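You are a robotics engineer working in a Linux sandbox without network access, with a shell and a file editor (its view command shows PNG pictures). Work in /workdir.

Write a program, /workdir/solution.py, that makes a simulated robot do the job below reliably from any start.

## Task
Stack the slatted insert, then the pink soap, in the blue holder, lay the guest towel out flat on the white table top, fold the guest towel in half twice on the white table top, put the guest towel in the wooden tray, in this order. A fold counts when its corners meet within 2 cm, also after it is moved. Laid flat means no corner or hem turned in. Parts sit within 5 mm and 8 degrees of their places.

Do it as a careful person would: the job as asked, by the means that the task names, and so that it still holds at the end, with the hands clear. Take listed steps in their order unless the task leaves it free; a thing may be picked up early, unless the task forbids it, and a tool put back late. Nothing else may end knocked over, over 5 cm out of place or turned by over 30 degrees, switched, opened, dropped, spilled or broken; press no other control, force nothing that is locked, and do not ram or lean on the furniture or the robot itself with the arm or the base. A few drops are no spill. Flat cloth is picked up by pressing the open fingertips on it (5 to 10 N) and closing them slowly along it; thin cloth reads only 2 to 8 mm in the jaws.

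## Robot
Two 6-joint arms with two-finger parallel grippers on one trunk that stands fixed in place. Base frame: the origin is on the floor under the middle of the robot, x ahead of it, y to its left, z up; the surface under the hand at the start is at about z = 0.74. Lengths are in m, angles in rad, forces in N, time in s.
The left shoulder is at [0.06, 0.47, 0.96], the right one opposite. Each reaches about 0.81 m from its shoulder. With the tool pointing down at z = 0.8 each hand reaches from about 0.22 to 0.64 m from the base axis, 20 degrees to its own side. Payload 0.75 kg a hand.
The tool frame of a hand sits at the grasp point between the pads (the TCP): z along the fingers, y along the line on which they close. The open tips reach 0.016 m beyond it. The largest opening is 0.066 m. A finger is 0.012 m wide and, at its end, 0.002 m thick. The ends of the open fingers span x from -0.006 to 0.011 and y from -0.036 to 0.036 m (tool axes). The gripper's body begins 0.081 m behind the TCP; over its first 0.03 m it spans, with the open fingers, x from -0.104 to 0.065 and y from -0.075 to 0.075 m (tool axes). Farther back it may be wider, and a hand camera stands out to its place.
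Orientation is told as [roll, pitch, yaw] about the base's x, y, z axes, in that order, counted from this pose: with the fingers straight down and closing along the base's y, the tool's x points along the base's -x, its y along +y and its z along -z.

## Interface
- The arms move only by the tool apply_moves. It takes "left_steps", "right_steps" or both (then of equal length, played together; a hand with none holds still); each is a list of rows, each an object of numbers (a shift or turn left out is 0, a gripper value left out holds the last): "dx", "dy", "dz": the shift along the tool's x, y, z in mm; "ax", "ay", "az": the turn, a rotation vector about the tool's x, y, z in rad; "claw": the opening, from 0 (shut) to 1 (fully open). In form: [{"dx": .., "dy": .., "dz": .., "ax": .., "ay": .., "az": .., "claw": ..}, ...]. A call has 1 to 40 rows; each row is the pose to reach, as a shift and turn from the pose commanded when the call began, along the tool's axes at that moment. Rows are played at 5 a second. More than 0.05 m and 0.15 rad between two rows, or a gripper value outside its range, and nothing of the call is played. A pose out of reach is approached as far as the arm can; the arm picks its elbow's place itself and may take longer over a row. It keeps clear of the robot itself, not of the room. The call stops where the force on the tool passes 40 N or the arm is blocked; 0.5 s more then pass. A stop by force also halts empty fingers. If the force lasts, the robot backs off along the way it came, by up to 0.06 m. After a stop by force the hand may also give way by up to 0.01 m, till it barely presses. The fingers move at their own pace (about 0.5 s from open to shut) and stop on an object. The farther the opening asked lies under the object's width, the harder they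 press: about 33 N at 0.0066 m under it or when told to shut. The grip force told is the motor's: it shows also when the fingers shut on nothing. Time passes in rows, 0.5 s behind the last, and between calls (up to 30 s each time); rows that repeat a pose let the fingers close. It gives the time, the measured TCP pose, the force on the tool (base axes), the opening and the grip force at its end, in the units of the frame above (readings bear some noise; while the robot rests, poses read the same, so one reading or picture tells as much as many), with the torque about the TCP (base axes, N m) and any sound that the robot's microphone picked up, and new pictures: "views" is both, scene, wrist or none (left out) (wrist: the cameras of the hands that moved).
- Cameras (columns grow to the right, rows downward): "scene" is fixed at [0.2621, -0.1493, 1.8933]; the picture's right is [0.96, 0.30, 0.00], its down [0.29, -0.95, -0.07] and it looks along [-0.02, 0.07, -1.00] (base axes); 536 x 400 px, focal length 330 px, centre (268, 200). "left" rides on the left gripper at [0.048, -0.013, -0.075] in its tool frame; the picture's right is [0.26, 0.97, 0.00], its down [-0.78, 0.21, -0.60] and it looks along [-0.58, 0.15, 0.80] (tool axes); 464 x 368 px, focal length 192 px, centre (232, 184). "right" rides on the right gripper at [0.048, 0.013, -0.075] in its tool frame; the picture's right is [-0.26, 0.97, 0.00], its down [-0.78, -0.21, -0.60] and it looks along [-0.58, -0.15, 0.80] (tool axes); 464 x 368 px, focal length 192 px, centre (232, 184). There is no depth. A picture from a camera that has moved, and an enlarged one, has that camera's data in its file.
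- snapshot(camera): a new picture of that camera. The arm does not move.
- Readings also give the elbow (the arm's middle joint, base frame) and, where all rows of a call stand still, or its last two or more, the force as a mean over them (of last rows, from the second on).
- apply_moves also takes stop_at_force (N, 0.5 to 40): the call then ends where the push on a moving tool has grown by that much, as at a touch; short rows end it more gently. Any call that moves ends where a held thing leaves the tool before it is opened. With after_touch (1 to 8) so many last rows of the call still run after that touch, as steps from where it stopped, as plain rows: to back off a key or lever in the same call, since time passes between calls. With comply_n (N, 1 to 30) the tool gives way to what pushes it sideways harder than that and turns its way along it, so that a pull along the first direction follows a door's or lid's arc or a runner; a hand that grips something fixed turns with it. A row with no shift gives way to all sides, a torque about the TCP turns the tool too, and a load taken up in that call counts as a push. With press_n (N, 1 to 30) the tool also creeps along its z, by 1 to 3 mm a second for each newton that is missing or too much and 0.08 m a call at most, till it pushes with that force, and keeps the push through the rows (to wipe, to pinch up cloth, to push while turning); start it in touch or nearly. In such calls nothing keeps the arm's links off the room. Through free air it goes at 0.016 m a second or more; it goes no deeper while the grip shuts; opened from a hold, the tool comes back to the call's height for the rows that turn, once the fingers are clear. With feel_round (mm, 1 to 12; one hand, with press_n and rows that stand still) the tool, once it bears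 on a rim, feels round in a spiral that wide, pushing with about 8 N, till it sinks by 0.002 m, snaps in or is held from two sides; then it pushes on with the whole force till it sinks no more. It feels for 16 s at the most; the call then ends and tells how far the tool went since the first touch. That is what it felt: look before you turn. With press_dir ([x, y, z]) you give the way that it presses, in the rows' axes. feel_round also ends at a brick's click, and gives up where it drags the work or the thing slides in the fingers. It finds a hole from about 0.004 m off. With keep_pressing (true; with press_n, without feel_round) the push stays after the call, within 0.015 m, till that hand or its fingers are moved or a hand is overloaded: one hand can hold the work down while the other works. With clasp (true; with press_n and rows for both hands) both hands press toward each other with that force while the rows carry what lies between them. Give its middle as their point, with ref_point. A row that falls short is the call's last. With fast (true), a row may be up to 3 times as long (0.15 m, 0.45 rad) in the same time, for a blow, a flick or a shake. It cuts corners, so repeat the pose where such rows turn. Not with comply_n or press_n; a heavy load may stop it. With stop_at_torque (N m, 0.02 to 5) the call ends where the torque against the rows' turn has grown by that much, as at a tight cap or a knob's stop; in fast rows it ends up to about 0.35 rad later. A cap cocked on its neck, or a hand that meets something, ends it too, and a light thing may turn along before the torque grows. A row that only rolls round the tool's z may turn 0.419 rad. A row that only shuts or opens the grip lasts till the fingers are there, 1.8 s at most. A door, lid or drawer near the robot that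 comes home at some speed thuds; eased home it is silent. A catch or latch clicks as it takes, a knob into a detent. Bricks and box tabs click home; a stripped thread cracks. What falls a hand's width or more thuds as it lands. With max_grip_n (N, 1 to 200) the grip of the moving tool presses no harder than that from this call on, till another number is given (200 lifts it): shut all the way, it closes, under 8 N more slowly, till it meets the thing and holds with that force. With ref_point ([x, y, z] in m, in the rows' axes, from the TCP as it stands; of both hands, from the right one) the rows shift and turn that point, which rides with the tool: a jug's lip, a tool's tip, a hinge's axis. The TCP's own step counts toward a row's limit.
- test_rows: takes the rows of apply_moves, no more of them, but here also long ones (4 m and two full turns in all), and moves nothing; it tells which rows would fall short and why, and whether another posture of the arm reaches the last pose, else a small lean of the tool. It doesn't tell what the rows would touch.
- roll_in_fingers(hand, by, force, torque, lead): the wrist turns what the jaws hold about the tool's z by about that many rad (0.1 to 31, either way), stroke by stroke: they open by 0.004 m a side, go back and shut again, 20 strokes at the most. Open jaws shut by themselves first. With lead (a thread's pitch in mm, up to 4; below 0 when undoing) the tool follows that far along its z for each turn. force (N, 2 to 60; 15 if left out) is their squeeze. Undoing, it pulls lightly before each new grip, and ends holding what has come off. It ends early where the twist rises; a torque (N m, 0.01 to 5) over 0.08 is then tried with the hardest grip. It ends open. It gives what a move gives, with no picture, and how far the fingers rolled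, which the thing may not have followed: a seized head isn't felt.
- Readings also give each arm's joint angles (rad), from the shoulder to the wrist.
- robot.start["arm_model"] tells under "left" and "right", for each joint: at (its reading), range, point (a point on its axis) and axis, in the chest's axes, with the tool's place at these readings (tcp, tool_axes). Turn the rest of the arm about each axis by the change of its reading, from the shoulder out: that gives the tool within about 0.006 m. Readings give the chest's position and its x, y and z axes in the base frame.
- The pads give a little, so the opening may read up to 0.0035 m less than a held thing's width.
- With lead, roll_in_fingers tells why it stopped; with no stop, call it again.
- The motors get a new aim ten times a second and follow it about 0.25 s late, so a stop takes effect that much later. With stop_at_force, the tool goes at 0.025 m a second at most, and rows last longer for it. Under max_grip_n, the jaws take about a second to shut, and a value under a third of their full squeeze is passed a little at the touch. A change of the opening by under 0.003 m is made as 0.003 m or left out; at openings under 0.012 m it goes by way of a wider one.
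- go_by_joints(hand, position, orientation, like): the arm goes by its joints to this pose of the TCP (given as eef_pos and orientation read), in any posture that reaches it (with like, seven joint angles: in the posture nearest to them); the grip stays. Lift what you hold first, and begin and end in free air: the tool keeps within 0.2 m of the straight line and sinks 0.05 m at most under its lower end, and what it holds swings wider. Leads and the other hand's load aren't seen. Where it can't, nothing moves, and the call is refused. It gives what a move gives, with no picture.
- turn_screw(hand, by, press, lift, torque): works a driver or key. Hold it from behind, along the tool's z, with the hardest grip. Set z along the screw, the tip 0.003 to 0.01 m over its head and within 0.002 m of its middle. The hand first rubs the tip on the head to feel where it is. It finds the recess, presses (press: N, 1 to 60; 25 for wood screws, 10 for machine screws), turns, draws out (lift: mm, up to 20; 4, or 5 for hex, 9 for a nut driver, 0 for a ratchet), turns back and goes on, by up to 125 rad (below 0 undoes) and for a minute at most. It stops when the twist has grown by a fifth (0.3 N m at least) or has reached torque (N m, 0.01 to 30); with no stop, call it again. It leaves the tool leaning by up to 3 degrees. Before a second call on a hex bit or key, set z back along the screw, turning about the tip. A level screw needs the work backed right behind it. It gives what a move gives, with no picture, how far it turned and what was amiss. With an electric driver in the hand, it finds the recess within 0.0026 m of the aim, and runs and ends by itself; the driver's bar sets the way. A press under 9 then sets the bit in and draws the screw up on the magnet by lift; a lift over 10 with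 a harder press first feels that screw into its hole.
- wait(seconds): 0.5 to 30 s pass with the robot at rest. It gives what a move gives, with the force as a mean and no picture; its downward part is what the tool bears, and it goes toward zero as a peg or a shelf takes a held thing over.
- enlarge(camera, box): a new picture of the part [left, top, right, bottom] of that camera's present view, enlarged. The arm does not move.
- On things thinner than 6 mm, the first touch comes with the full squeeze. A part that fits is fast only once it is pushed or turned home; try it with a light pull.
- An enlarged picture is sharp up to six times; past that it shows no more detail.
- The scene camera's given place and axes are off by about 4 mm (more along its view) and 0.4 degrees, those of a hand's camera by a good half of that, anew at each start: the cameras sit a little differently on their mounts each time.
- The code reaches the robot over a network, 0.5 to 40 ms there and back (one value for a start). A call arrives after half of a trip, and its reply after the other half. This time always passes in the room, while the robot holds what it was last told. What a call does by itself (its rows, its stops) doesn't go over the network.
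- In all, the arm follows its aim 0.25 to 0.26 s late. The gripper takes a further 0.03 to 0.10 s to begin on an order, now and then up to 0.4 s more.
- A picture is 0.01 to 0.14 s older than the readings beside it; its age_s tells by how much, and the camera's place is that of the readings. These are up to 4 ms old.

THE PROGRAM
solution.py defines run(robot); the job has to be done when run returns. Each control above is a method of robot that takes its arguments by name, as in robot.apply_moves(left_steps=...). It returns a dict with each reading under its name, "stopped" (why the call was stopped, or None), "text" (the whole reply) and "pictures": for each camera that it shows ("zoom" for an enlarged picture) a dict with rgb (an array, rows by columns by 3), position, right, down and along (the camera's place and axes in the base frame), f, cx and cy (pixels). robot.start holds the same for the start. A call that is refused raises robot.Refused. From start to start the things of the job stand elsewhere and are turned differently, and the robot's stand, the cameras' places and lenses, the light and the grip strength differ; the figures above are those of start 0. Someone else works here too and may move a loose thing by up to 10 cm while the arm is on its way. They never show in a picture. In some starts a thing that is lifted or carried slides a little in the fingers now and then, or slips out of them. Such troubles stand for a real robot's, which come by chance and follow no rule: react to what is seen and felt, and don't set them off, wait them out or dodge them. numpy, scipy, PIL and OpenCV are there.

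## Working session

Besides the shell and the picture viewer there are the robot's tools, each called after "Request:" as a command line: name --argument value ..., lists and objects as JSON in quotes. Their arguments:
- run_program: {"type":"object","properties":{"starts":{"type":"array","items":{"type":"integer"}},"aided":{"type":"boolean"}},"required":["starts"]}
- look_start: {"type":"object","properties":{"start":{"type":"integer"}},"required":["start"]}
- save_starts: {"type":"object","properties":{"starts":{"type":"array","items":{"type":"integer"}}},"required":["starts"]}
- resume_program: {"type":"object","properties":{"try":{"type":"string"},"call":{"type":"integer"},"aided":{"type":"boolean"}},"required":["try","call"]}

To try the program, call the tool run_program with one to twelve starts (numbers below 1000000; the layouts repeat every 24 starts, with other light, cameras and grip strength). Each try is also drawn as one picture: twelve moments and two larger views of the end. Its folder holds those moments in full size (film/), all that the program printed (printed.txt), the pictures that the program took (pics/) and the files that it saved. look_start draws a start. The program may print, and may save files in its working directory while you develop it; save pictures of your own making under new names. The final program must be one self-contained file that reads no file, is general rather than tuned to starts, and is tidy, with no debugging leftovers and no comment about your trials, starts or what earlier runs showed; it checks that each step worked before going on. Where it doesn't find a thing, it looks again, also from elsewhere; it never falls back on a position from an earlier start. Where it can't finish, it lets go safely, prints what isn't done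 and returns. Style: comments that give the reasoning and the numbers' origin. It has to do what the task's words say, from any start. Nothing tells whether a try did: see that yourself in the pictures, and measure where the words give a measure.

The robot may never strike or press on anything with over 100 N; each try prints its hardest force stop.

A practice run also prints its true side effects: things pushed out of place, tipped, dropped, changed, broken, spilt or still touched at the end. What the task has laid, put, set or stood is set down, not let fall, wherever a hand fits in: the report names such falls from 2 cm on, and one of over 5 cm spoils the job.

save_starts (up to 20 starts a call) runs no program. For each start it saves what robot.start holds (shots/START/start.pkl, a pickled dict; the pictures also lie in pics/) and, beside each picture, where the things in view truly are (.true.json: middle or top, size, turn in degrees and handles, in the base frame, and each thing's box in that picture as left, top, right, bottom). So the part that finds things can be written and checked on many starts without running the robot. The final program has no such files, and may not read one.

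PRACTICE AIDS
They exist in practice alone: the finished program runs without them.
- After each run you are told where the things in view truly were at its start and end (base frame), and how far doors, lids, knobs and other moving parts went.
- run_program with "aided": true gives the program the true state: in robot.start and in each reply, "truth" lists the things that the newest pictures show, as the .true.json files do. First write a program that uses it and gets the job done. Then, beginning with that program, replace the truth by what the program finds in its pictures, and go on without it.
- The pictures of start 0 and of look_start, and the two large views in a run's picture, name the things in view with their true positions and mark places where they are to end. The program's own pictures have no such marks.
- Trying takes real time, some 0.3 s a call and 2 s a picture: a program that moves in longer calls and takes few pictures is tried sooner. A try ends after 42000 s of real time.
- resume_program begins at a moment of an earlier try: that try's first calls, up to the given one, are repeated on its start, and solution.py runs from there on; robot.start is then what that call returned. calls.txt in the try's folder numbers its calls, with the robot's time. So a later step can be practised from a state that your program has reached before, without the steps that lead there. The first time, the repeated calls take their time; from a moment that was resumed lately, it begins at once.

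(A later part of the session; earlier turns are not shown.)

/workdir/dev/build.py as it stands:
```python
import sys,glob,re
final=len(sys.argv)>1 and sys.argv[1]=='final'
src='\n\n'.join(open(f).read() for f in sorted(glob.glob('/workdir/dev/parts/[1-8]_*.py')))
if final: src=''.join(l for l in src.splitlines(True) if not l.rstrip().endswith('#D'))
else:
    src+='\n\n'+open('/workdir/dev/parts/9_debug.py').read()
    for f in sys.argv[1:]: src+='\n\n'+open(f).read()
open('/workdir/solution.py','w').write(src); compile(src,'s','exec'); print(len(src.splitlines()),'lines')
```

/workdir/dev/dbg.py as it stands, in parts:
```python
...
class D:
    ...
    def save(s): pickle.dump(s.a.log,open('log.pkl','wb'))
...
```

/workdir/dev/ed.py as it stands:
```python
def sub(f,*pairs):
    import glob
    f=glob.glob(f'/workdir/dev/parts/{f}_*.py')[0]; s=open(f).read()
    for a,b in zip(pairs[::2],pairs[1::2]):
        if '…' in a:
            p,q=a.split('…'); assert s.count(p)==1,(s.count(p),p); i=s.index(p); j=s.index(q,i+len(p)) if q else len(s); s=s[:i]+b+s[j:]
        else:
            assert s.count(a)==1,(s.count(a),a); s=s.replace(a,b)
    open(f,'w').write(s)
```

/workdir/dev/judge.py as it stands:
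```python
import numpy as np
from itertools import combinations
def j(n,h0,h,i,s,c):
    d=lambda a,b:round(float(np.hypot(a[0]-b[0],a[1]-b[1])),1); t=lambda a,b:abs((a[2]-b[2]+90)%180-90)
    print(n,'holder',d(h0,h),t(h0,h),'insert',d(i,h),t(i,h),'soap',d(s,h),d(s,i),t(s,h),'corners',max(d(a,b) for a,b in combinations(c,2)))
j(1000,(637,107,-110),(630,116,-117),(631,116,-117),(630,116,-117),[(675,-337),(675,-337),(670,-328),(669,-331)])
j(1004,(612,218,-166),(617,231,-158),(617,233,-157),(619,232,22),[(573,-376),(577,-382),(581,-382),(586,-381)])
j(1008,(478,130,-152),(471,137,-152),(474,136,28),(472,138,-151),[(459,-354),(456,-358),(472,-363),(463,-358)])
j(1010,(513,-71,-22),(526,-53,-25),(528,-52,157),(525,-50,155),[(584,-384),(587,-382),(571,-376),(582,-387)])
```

View /workdir/m1.png

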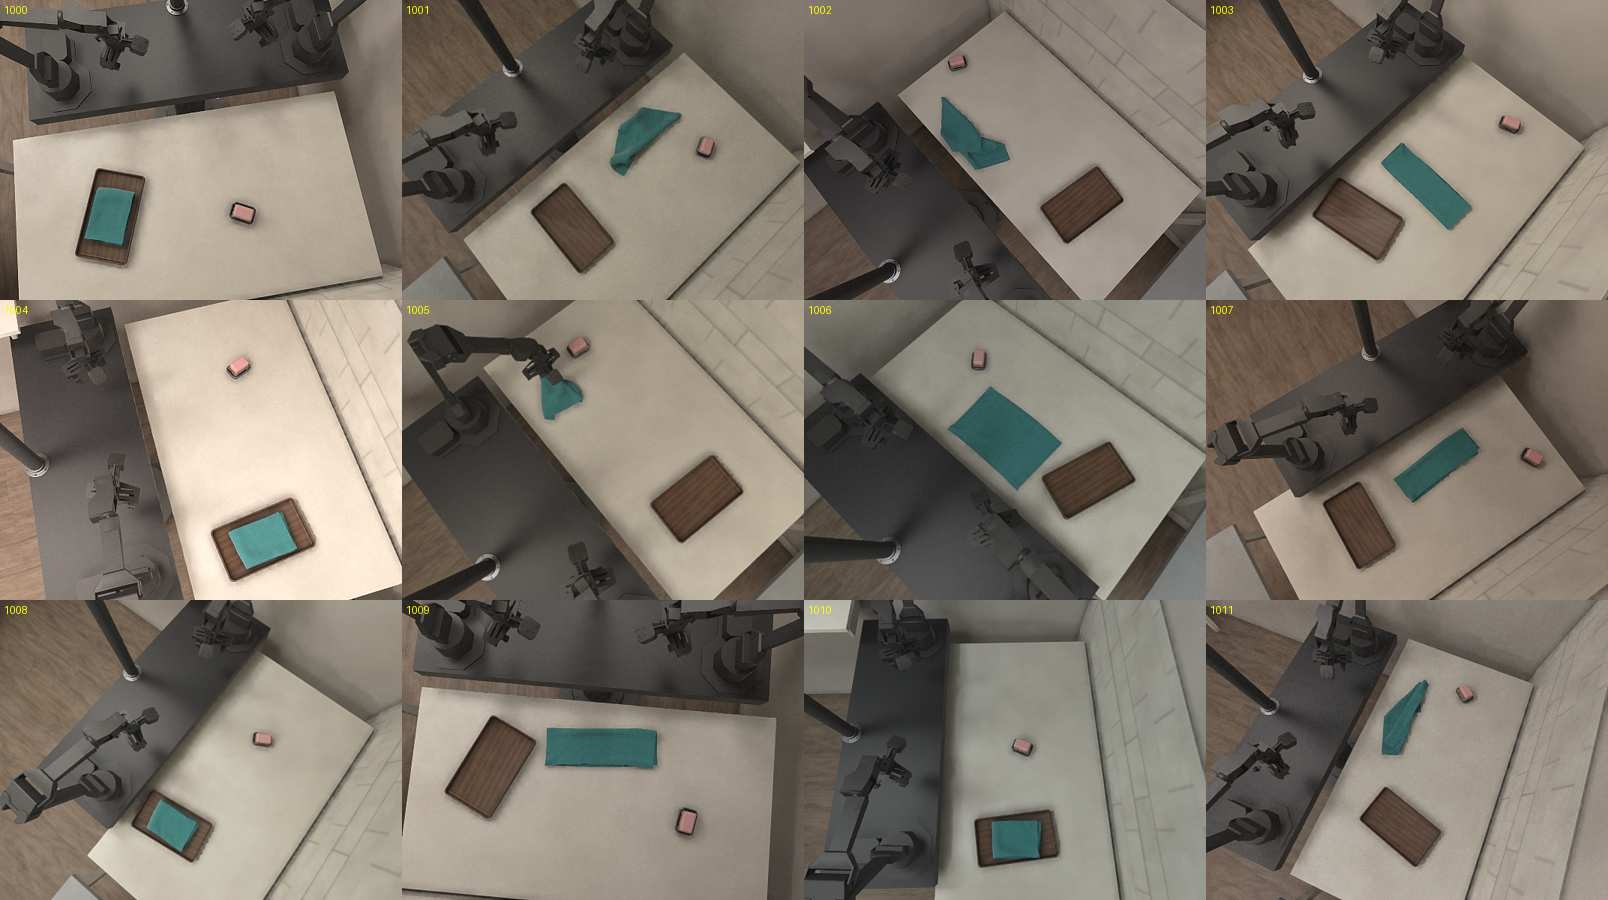

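```bash
cd /workdir; for r in runs/325*; do find $r/pics -type f -printf '%CT\n' | sort | tail -1 | cut -c1-8; done | tr '\n' ' '; echo; cat > dev/f3.py <<'E'
import sys,glob,re,json,numpy as np
rows=[]
for a in '312 313 314 315 316 317 318 319 324'.split():
  for d in sorted(glob.glob(f'/workdir/runs/{a}_*')):
    order=None; aims=[192,0]; first=False; f1=None; Z=None
    for l in open(d+'/log.txt').read().splitlines():
        t=l.split(' ',1)[1].strip()
        if t.startswith('cloth') and 'TRUE' in t: spot,size,C=[np.array(json.loads(x)) for x in re.findall(r'\[\[.*\]\]|\[[^\[\]]*\]',t)]
        if t.startswith('lower'): Z=np.array(json.loads(t[t.index(']] ')+3:]))[:,2]
        if t.startswith('FOLD1'): f1=[int(x) for m in re.findall(r'\[(-?\d+), (-?\d+),',t) for x in m]
        if t.startswith('aims'): aims=json.loads(t[5:])
        if t.startswith('end [') and Z is not None:
            far=np.flatnonzero(C[:,0]>400); near=np.flatnonzero(C[:,0]<=400); order=list(far[np.argsort(Z[far])])+list(near[np.argsort(-Z[near])]); first=True; hs=[]
        if t.startswith('half') and first: v=t.split(); hs.append([int(v[4])-int(v[3]),int(v[5])])
        if t.startswith('REL 2') and first and f1:
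            an=spot[2]/1000; R=np.array([[np.cos(an),np.sin(an)],[-np.sin(an),np.cos(an)]]); c=((C[order]-C[order[1]])[:,:2]@R.T)
            rows.append([int(a),int(d.split('start')[1]),*aims[:2],*hs[-1],*f1,*c.ravel(),hs[0][0]]); first=False
R=np.array(rows); np.save('/workdir/dev/rows.npy',R)
np.set_printoptions(suppress=True,linewidth=200,precision=2)
c=R[:,10:18].reshape(-1,4,2).copy(); ok=abs(c).max((1,2))<30; print(len(R),ok.sum())
from itertools import combinations
sp=lambda c:np.max([np.hypot(*(c[:,a]-c[:,b]).T) for a,b in combinations(range(4),2)],0)
SH=np.array([(-1,7),(0,0),(2,0),(-1,3)])
def acc(p,lim=18,base=c):
    dy,xl,xr,ah,le=p; k=base.copy(); k[:,[0,2],0]+=dy; k[:,2,1]+=.35*xl; k[:,3,1]-=.35*xl; k[:,0,1]-=.85*xr; k[:,2:,1]-=.4*xr; k[:,2:,0]+=ah; k[:,2:,1]+=le
    return np.mean(1/(1+np.exp(np.clip(np.maximum(sp(k)-19,sp(k+SH)-lim),-30,30)/1.2)))
from itertools import product
G=list(product([0,-3,-6],[0,3],[-3,0,3],[-6,-4,-2,0,2],[0,2,4,6,8]))
for name,base in (('as run',c),('no adapt',c-np.array([0,0,1,1])[None,:,None]*np.c_[0*R[:,3],R[:,3]][:,None,:])):
    print(name,acc([0]*5,18,base),acc([0]*5,19,base)); 
    for s,p in sorted(((round(acc(p,18,base),2),p) for p in G),reverse=True)[:6]: print(s,p,round(acc(p,19,base),2))
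X=np.c_[np.ones(len(R)),R[:,4]-194,R[:,5]+50,R[:,3],R[:,6:10]-[1,-4,9,-13]][ok]
print('1 len at leftward Rx Ry Lx Ly')
for n,y in (('up x',(c[:,2:,0]-c[:,:2,0]).mean(1)),('up y',(c[:,2:,1]-c[:,:2,1]).mean(1)),('34x',c[:,2,0]-c[:,3,0]),('34y',c[:,2,1]-c[:,3,1])):
    b=np.linalg.lstsq(X,y[ok],rcond=None)[0]; print(n,b,'sd',y[ok].std().round(1),(y[ok]-X@b).std().round(1))
print(R[ok][:,2:6].mean(0),R[ok][:,2:6].std(0))
E
python3 dev/f3.py
```

```text
18:24:36 18:38:45 18:38:17 18:38:18 18:22:10 18:38:41 18:38:50 18:38:27 18:35:48 18:38:23 18:10:51 18:38:19 
58 54
as run 0.30313325059401686 0.35822058579557975
0.48 (-3, 3, 3, -4, 6) 0.53
0.48 (-3, 3, 3, -4, 4) 0.54
0.48 (-3, 3, 3, -6, 4) 0.52
0.48 (-3, 0, 3, -4, 6) 0.53
0.47 (-3, 3, 3, -2, 6) 0.53
0.47 (-3, 3, 3, -2, 4) 0.53
no adapt 0.28642832203951096 0.34207809136890943
0.48 (-3, 3, 3, -4, 6) 0.53
0.47 (-3, 3, 3, -2, 6) 0.52
0.47 (-3, 3, 3, -4, 4) 0.52
0.47 (-3, 3, 3, -6, 4) 0.51
0.47 (-3, 3, 3, -6, 2) 0.51
0.47 (-3, 0, 3, -4, 6) 0.52
1 len at leftward Rx Ry Lx Ly
up x [ 1.55 -0.8   0.09 -0.05 -0.04 -0.35  0.05  0.12] sd 5.3 4.8
up y [-1.85  0.08 -0.02 -3.44  0.15  0.02 -0.04  0.16] sd 5.5 4.9
34x [13.16  0.06  0.32 -1.48  0.    0.57  0.54  1.2 ] sd 8.0 5.2
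34y [ 0.7  -0.18  0.03  0.1  -0.02 -0.09  0.23 -0.42] sd 5.0 4.0
[192.13   0.19 194.67 -51.11] [0.34 0.55 2.49 9.61]
```

```bash
cd /workdir/dev; python3 - <<'E'
from ed import sub
sub(5, "self.overlap = 0.009 ", "self.overlap = 0.010 ",
"self.half_length = 0.192 ", "self.half_length = 0.194 ",
"self.leftward = 0.0  # of the second fold's upper half", "self.leftward = 0.005  # of the second fold's upper half, as the lowest layer will shift that way",
"{LEFT: (0.0, -0.015), RIGHT: (self.overlap, -0.015)}", "{LEFT: (0.0, -0.017), RIGHT: (self.overlap, -0.017)}",
"0.187, 0.199)", "0.189, 0.199)")
sub(6, "towel.step, 140)", "towel.step, 150)")
E
cd ..; python3 dev/build.py final; python3 -c "import solution"; cp solution.py dev/final_326.py; diff dev/final_325.py solution.py | grep -c '^>'
```

```text
1560 lines
6
```

Request:
run_program --starts '[1012,1013,1014,1015,1016,1017,1018,1019,1020,1021,1022,1023]'

```text
start 1012: the program ran to its end; ended at 6059 s after 3668 calls; force stops 0; side effects: none; picture: runs/326_start1012/film.png
truly, at the start (base frame, m): soap holder middle [0.519, 0.141, 0.748], turned -73.0 degrees; slatted insert middle [0.708, 0.279, 0.748], turned 140.0 degrees; guest soap middle [0.55, 0.005, 0.753], turned -128.0 degrees; guest towel middle [0.363, 0.311, 0.759], its own corners [[0.376, 0.399, 0.743], [0.316, 0.287, 0.743], [0.306, 0.182, 0.758], [0.45, 0.414, 0.743]], 29% lying open; white table top top [0.57, -0.07, 0.74], turned -90.0 degrees; towel tray top [0.48, -0.438, 0.746], turned -86.0 degrees; wooden tray middle [0.48, -0.438, 0.751], turned -86.0 degrees
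truly, at the end (base frame, m): soap holder middle [0.528, 0.138, 0.748], turned -69.0 degrees; slatted insert middle [0.531, 0.137, 0.754], turned 111.0 degrees; guest soap middle [0.527, 0.139, 0.776], turned -69.0 degrees; guest towel middle [0.483, -0.44, 0.759], its own corners [[0.579, -0.374, 0.758], [0.569, -0.369, 0.762], [0.567, -0.371, 0.768], [0.571, -0.366, 0.752]], 26% lying open; white table top top [0.57, -0.07, 0.74], turned -90.0 degrees; towel tray top [0.48, -0.438, 0.746], turned -86.0 degrees
Done.

start 1013: the program ran to its end; ended at 4577 s after 2953 calls; force stops 1, the hardest at 48 N; side effects: none; picture: runs/326_start1013/film.png
truly, at the start (base frame, m): soap holder middle [0.702, 0.304, 0.748], turned 30.0 degrees; slatted insert middle [0.55, 0.301, 0.748], turned -95.0 degrees; guest soap middle [0.593, 0.037, 0.753], turned -121.0 degrees; guest towel middle [0.312, 0.337, 0.758], its own corners [[0.318, 0.448, 0.743], [0.259, 0.33, 0.743], [0.284, 0.201, 0.743], [0.409, 0.437, 0.744]], 38% lying open; white table top top [0.52, -0.02, 0.74], turned -90.0 degrees; towel tray top [0.496, -0.392, 0.746], turned -65.0 degrees; wooden tray middle [0.496, -0.392, 0.751], turned -65.0 degrees
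truly, at the end (base frame, m): soap holder middle [0.7, 0.315, 0.748], turned 29.0 degrees; slatted insert middle [0.701, 0.316, 0.754], turned -151.0 degrees; guest soap middle [0.701, 0.314, 0.776], turned -150.0 degrees; guest towel middle [0.493, -0.392, 0.758], its own corners [[0.545, -0.29, 0.751], [0.55, -0.297, 0.77], [0.562, -0.297, 0.759], [0.558, -0.301, 0.754]], 27% lying open; white table top top [0.52, -0.02, 0.74], turned -90.0 degrees; towel tray top [0.496, -0.392, 0.746], turned -65.0 degrees
Done.

start 1014: the program ran to its end; ended at 518 s after 388 calls; force stops 0; side effects: none; picture: runs/326_start1014/film.png
truly, at the start (base frame, m): soap holder middle [0.526, 0.171, 0.748], turned 62.0 degrees; slatted insert middle [0.624, 0.336, 0.748], turned 39.0 degrees; guest soap middle [0.545, -0.054, 0.753], turned -126.0 degrees; guest towel middle [0.297, 0.215, 0.758], its own corners [[0.284, 0.311, 0.743], [0.249, 0.185, 0.743], [0.359, 0.044, 0.743], [0.371, 0.322, 0.743]], 34% lying open; white table top top [0.52, -0.12, 0.74], turned -90.0 degrees; towel tray top [0.433, -0.378, 0.746], turned -89.0 degrees; wooden tray middle [0.433, -0.378, 0.751], turned -89.0 degrees
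truly, at the end (base frame, m): soap holder middle [0.522, 0.172, 0.748], turned 57.0 degrees; slatted insert middle [0.523, 0.173, 0.754], turned 57.0 degrees; guest soap middle [0.52, 0.174, 0.776], turned -123.0 degrees; guest towel middle [0.435, -0.376, 0.759], its own corners [[0.529, -0.32, 0.751], [0.533, -0.321, 0.771], [0.544, -0.328, 0.758], [0.535, -0.33, 0.754]], 27% lying open; white table top top [0.52, -0.12, 0.74], turned -90.0 degrees; towel tray top [0.433, -0.378, 0.746], turned -89.0 degrees
Done.

start 1015: the program ran to its end; ended at 8557 s after 5317 calls; force stops 0; side effects: none; picture: runs/326_start1015/film.png
truly, at the start (base frame, m): soap holder middle [0.51, 0.126, 0.748], turned -113.0 degrees; slatted insert middle [0.615, 0.163, 0.748], turned -1.0 degrees; guest soap middle [0.469, 0.008, 0.753], turned 121.0 degrees; guest towel middle [0.325, 0.185, 0.759], its own corners [[0.309, 0.287, 0.743], [0.281, 0.156, 0.743], [0.277, 0.086, 0.769], [0.388, 0.304, 0.743]], 32% lying open; white table top top [0.52, -0.12, 0.74], turned -90.0 degrees; towel tray top [0.466, -0.482, 0.746], turned -93.0 degrees
truly, at the end (base frame, m): soap holder middle [0.515, 0.135, 0.748], turned -128.0 degrees; slatted insert middle [0.514, 0.135, 0.754], turned 52.0 degrees; guest soap middle [0.514, 0.137, 0.776], turned 52.0 degrees; guest towel middle [0.387, 0.0, 0.746], its own corners [[0.256, -0.193, 0.743], [0.249, 0.196, 0.743], [0.471, 0.106, 0.751], [0.482, -0.147, 0.742]], 88% lying open; white table top top [0.52, -0.12, 0.74], turned -90.0 degrees; towel tray top [0.462, -0.483, 0.746], turned -93.0 degrees
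Not done: the towel laid out, folded twice and in the tray

start 1016: the program ran to its end; ended at 6088 s after 3979 calls; force stops 0; side effects: none; picture: runs/326_start1016/film.png
truly, at the start (base frame, m): soap holder middle [0.545, 0.161, 0.748], turned -109.0 degrees; slatted insert middle [0.562, 0.308, 0.748], turned -36.0 degrees; guest soap middle [0.656, -0.129, 0.753], turned 147.0 degrees; guest towel middle [0.327, 0.185, 0.76], its own corners [[0.331, 0.287, 0.743], [0.28, 0.162, 0.743], [0.264, 0.058, 0.757], [0.417, 0.287, 0.743]], 29% lying open; white table top top [0.57, -0.17, 0.74], turned -90.0 degrees; towel tray top [0.561, -0.391, 0.746], turned -102.0 degrees
truly, at the end (base frame, m): soap holder middle [0.548, 0.157, 0.748], turned -112.0 degrees; slatted insert middle [0.547, 0.156, 0.754], turned 68.0 degrees; guest soap middle [0.547, 0.16, 0.776], turned -112.0 degrees; guest towel middle [0.555, -0.396, 0.759], its own corners [[0.66, -0.357, 0.756], [0.664, -0.36, 0.762], [0.657, -0.35, 0.767], [0.658, -0.345, 0.751]], 26% lying open; white table top top [0.57, -0.17, 0.74], turned -90.0 degrees; towel tray top [0.561, -0.391, 0.746], turned -102.0 degrees
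Done.

start 1017: the program ran to its end; ended at 1368 s after 1007 calls; force stops 0; side effects: none; picture: runs/326_start1017/film.png
truly, at the start (base frame, m): soap holder middle [0.679, 0.233, 0.748], turned 64.0 degrees; slatted insert middle [0.6, 0.363, 0.748], turned 54.0 degrees; guest soap middle [0.387, 0.231, 0.753], turned 150.0 degrees; guest towel middle [0.35, 0.427, 0.762], its own corners [[0.361, 0.525, 0.743], [0.303, 0.405, 0.743], [0.282, 0.377, 0.763], [0.445, 0.513, 0.743]], 26% lying open; white table top top [0.52, 0.08, 0.74], turned -90.0 degrees; towel tray top [0.44, -0.329, 0.746], turned -110.0 degrees; wooden tray middle [0.44, -0.329, 0.751], turned -110.0 degrees
truly, at the end (base frame, m): soap holder middle [0.673, 0.234, 0.748], turned 66.0 degrees; slatted insert middle [0.674, 0.236, 0.754], turned 66.0 degrees; guest soap middle [0.675, 0.234, 0.776], turned -113.0 degrees; guest towel middle [0.442, -0.329, 0.758], its own corners [[0.546, -0.304, 0.771], [0.552, -0.307, 0.749], [0.554, -0.31, 0.756], [0.558, -0.306, 0.762]], 26% lying open; white table top top [0.52, 0.08, 0.74], turned -90.0 degrees; towel tray top [0.44, -0.329, 0.746], turned -110.0 degrees
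Done.

start 1018: the program ran to its end; ended at 1444 s after 1043 calls; force stops 0; side effects: none; picture: runs/326_start1018/film.png
truly, at the start (base frame, m): soap holder middle [0.489, 0.285, 0.748], turned -95.0 degrees; slatted insert middle [0.632, 0.187, 0.748], turned -7.0 degrees; guest soap middle [0.435, -0.005, 0.753], turned 109.0 degrees; guest towel middle [0.307, 0.351, 0.761], its own corners [[0.324, 0.444, 0.743], [0.26, 0.33, 0.743], [0.316, 0.203, 0.743], [0.397, 0.438, 0.743]], 28% lying open; white table top top [0.52, -0.02, 0.74], turned -90.0 degrees; towel tray top [0.397, -0.25, 0.746], turned -64.0 degrees; wooden tray middle [0.397, -0.25, 0.751], turned -64.0 degrees
truly, at the end (base frame, m): soap holder middle [0.493, 0.283, 0.748], turned -87.0 degrees; slatted insert middle [0.493, 0.283, 0.754], turned -86.0 degrees; guest soap middle [0.493, 0.285, 0.776], turned 93.0 degrees; guest towel middle [0.404, -0.254, 0.759], its own corners [[0.476, -0.159, 0.76], [0.469, -0.167, 0.755], [0.464, -0.155, 0.749], [0.457, -0.159, 0.775]], 26% lying open; white table top top [0.52, -0.02, 0.74], turned -90.0 degrees; towel tray top [0.397, -0.25, 0.746], turned -64.0 degrees; wooden tray middle [0.397, -0.25, 0.751], turned -64.0 degrees
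Done.

start 1019: the program ran to its end; ended at 7239 s after 4521 calls; force stops 0; side effects: none; picture: runs/326_start1019/film.png
truly, at the start (base frame, m): soap holder middle [0.538, 0.247, 0.748], turned 157.0 degrees; slatted insert middle [0.515, 0.117, 0.748], turned -148.0 degrees; guest soap middle [0.501, -0.022, 0.753], turned -138.0 degrees; guest towel middle [0.282, 0.222, 0.76], its own corners [[0.294, 0.313, 0.743], [0.23, 0.199, 0.743], [0.308, 0.1, 0.743], [0.389, 0.308, 0.743]], 31% lying open; white table top top [0.52, -0.12, 0.74], turned -90.0 degrees; towel tray top [0.44, -0.353, 0.746], turned -70.0 degrees; wooden tray middle [0.44, -0.353, 0.751], turned -70.0 degrees
truly, at the end (base frame, m): soap holder middle [0.55, 0.262, 0.748], turned 156.0 degrees; slatted insert middle [0.553, 0.264, 0.754], turned 155.0 degrees; guest soap middle [0.551, 0.264, 0.776], turned 155.0 degrees; guest towel middle [0.403, 0.012, 0.743], its own corners [[0.527, -0.193, 0.744], [0.529, 0.19, 0.753], [0.269, 0.211, 0.748], [0.256, -0.176, 0.743]], 99% lying open; white table top top [0.52, -0.12, 0.74], turned -90.0 degrees; towel tray top [0.44, -0.353, 0.746], turned -70.0 degrees
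Not done: the towel laid out, folded twice and in the tray

start 1020: the program ran to its end; ended at 6121 s after 4068 calls; force stops 0; side effects: none; picture: runs/326_start1020/film.png
truly, at the start (base frame, m): soap holder middle [0.527, 0.11, 0.748], turned -58.0 degrees; slatted insert middle [0.572, 0.247, 0.748], turned 166.0 degrees; guest soap middle [0.523, -0.093, 0.753], turned -158.0 degrees; guest towel middle [0.3, 0.262, 0.76], its own corners [[0.297, 0.367, 0.743], [0.252, 0.241, 0.743], [0.24, 0.124, 0.757], [0.389, 0.367, 0.743]], 31% lying open; white table top top [0.52, -0.12, 0.74], turned -90.0 degrees; towel tray top [0.426, -0.445, 0.746], turned -77.0 degrees; wooden tray middle [0.426, -0.445, 0.751], turned -77.0 degrees
truly, at the end (base frame, m): soap holder middle [0.54, 0.115, 0.748], turned -47.0 degrees; slatted insert middle [0.541, 0.115, 0.754], turned 133.0 degrees; guest soap middle [0.54, 0.112, 0.776], turned -47.0 degrees; guest towel middle [0.492, -0.001, 0.746], its own corners [[0.309, 0.079, 0.746], [0.695, 0.054, 0.743], [0.685, 0.059, 0.743], [0.288, 0.067, 0.743]], 52% lying open; white table top top [0.52, -0.12, 0.74], turned -90.0 degrees; towel tray top [0.425, -0.446, 0.746], turned -77.0 degrees
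Not done: the towel laid out, folded twice and in the tray

start 1021: the program ran to its end; ended at 6662 s after 4304 calls; force stops 0; side effects: none; picture: runs/326_start1021/film.png
truly, at the start (base frame, m): soap holder middle [0.483, 0.244, 0.748], turned -171.0 degrees; slatted insert middle [0.485, 0.419, 0.748], turned -175.0 degrees; guest soap middle [0.57, 0.11, 0.753], turned 10.0 degrees; guest towel middle [0.311, 0.34, 0.761], its own corners [[0.33, 0.431, 0.743], [0.264, 0.319, 0.743], [0.251, 0.297, 0.784], [0.401, 0.425, 0.743]], 26% lying open; white table top top [0.52, -0.02, 0.74], turned -90.0 degrees; wooden tray middle [0.465, -0.288, 0.751], turned -109.0 degrees
truly, at the end (base frame, m): soap holder middle [0.484, 0.251, 0.748], turned -177.0 degrees; slatted insert middle [0.487, 0.25, 0.754], turned -178.0 degrees; guest soap middle [0.486, 0.25, 0.776], turned 3.0 degrees; guest towel middle [0.488, -0.005, 0.746], its own corners [[0.691, 0.052, 0.746], [0.299, 0.065, 0.755], [0.287, 0.059, 0.746], [0.682, 0.063, 0.743]], 53% lying open; white table top top [0.52, -0.02, 0.74], turned -90.0 degrees; towel tray top [0.465, -0.289, 0.746], turned -109.0 degrees
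Not done: the towel laid out, folded twice and in the tray

start 1022: the program ran to its end; ended at 838 s after 617 calls; force stops 0; side effects: none; picture: runs/326_start1022/film.png
truly, at the start (base frame, m): soap holder middle [0.572, 0.233, 0.748], turned 33.0 degrees; slatted insert middle [0.515, 0.415, 0.748], turned 50.0 degrees; guest soap middle [0.556, 0.011, 0.753], turned -37.0 degrees; guest towel middle [0.294, 0.268, 0.761], its own corners [[0.314, 0.366, 0.743], [0.238, 0.255, 0.743], [0.29, 0.141, 0.743], [0.399, 0.345, 0.743]], 30% lying open; white table top top [0.52, -0.02, 0.74], turned -90.0 degrees; towel tray top [0.513, -0.262, 0.746], turned -116.0 degrees; wooden tray middle [0.513, -0.262, 0.751], turned -116.0 degrees
truly, at the end (base frame, m): soap holder middle [0.567, 0.239, 0.748], turned 29.0 degrees; slatted insert middle [0.566, 0.241, 0.754], turned 29.0 degrees; guest soap middle [0.566, 0.24, 0.776], turned 29.0 degrees; guest towel middle [0.515, -0.265, 0.758], its own corners [[0.625, -0.253, 0.755], [0.635, -0.254, 0.76], [0.625, -0.241, 0.768], [0.621, -0.253, 0.749]], 28% lying open; white table top top [0.52, -0.02, 0.74], turned -90.0 degrees; towel tray top [0.513, -0.263, 0.746], turned -115.0 degrees
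Done.

start 1023: the program ran to its end; ended at 6386 s after 4107 calls; force stops 0; side effects: none; picture: runs/326_start1023/film.png
truly, at the start (base frame, m): soap holder middle [0.584, 0.303, 0.748], turned 10.0 degrees; slatted insert middle [0.502, 0.54, 0.748], turned -108.0 degrees; guest soap middle [0.566, 0.062, 0.753], turned 141.0 degrees; guest towel middle [0.364, 0.311, 0.761], its own corners [[0.356, 0.411, 0.743], [0.321, 0.282, 0.743], [0.313, 0.253, 0.793], [0.448, 0.41, 0.743]], 26% lying open; white table top top [0.57, 0.03, 0.74], turned -90.0 degrees; towel tray top [0.497, -0.204, 0.746], turned -78.0 degrees; wooden tray middle [0.497, -0.204, 0.751], turned -78.0 degrees
truly, at the end (base frame, m): soap holder middle [0.58, 0.316, 0.748], turned 5.0 degrees; slatted insert middle [0.581, 0.314, 0.754], turned -174.0 degrees; guest soap middle [0.581, 0.316, 0.776], turned -175.0 degrees; guest towel middle [0.379, 0.372, 0.755], its own corners [[0.359, 0.259, 0.751], [0.372, 0.263, 0.752], [0.366, 0.266, 0.76], [0.37, 0.257, 0.747]], 26% lying open; white table top top [0.57, 0.03, 0.74], turned -90.0 degrees; towel tray top [0.497, -0.21, 0.746], turned -78.0 degrees
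Not done: the towel laid out, folded twice and in the tray
```

```bash
cd /workdir; sed -i 's/towel.step, 150)/towel.step, 400)/' solution.py dev/parts/6_main.py; python3 -m py_compile solution.py && diff dev/final_326.py solution.py; head -5 dev/judge.py > dev/j2.py; cat >> dev/j2.py <<'E'
j(1012,(519,141,-73),(528,138,-69),(531,137,111),(527,139,-69),[(579,-374),(569,-369),(567,-371),(571,-366)])
j(1013,(702,304,30),(700,315,29),(701,316,-151),(701,314,-150),[(545,-290),(550,-297),(562,-297),(558,-301)])
j(1014,(526,171,62),(522,172,57),(523,173,57),(520,174,-123),[(529,-320),(533,-321),(544,-328),(535,-330)])
j(1016,(545,161,-109),(548,157,-112),(547,156,68),(547,160,-112),[(660,-357),(664,-360),(657,-350),(658,-345)])
j(1017,(679,233,64),(673,234,66),(674,236,66),(675,234,-113),[(546,-304),(552,-307),(554,-310),(558,-306)])
j(1018,(489,285,-95),(493,283,-87),(493,283,-86),(493,285,93),[(476,-159),(469,-167),(464,-155),(457,-159)])
j(1022,(572,233,33),(567,239,29),(566,241,29),(566,240,29),[(625,-253),(635,-254),(625,-241),(621,-253)])
E
python3 dev/j2.py
```

```text
1542c1542
<         return persist(arms, towel.step, 150)  # from heap to tray it is about ten steps, and folds that miss are done again
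---
>         return persist(arms, towel.step, 400)  # from heap to tray it is about ten steps, and folds that miss are done again
1012 holder 9.5 4 insert 3.2 0 soap 1.4 4.5 0 corners 12.4
1013 holder 11.2 1 insert 1.4 0 soap 1.4 2.0 1 corners 18.4
1014 holder 4.1 5 insert 1.4 0 soap 2.8 3.2 0 corners 17.0
1016 holder 5.0 3 insert 1.4 0 soap 3.2 4.0 0 corners 16.2
1017 holder 6.1 2 insert 2.2 0 soap 2.0 2.2 1 corners 12.2
1018 holder 4.5 8 insert 0.0 1 soap 2.0 2.0 0 corners 19.0
1022 holder 7.8 4 insert 2.2 0 soap 1.4 1.0 0 corners 16.4
```

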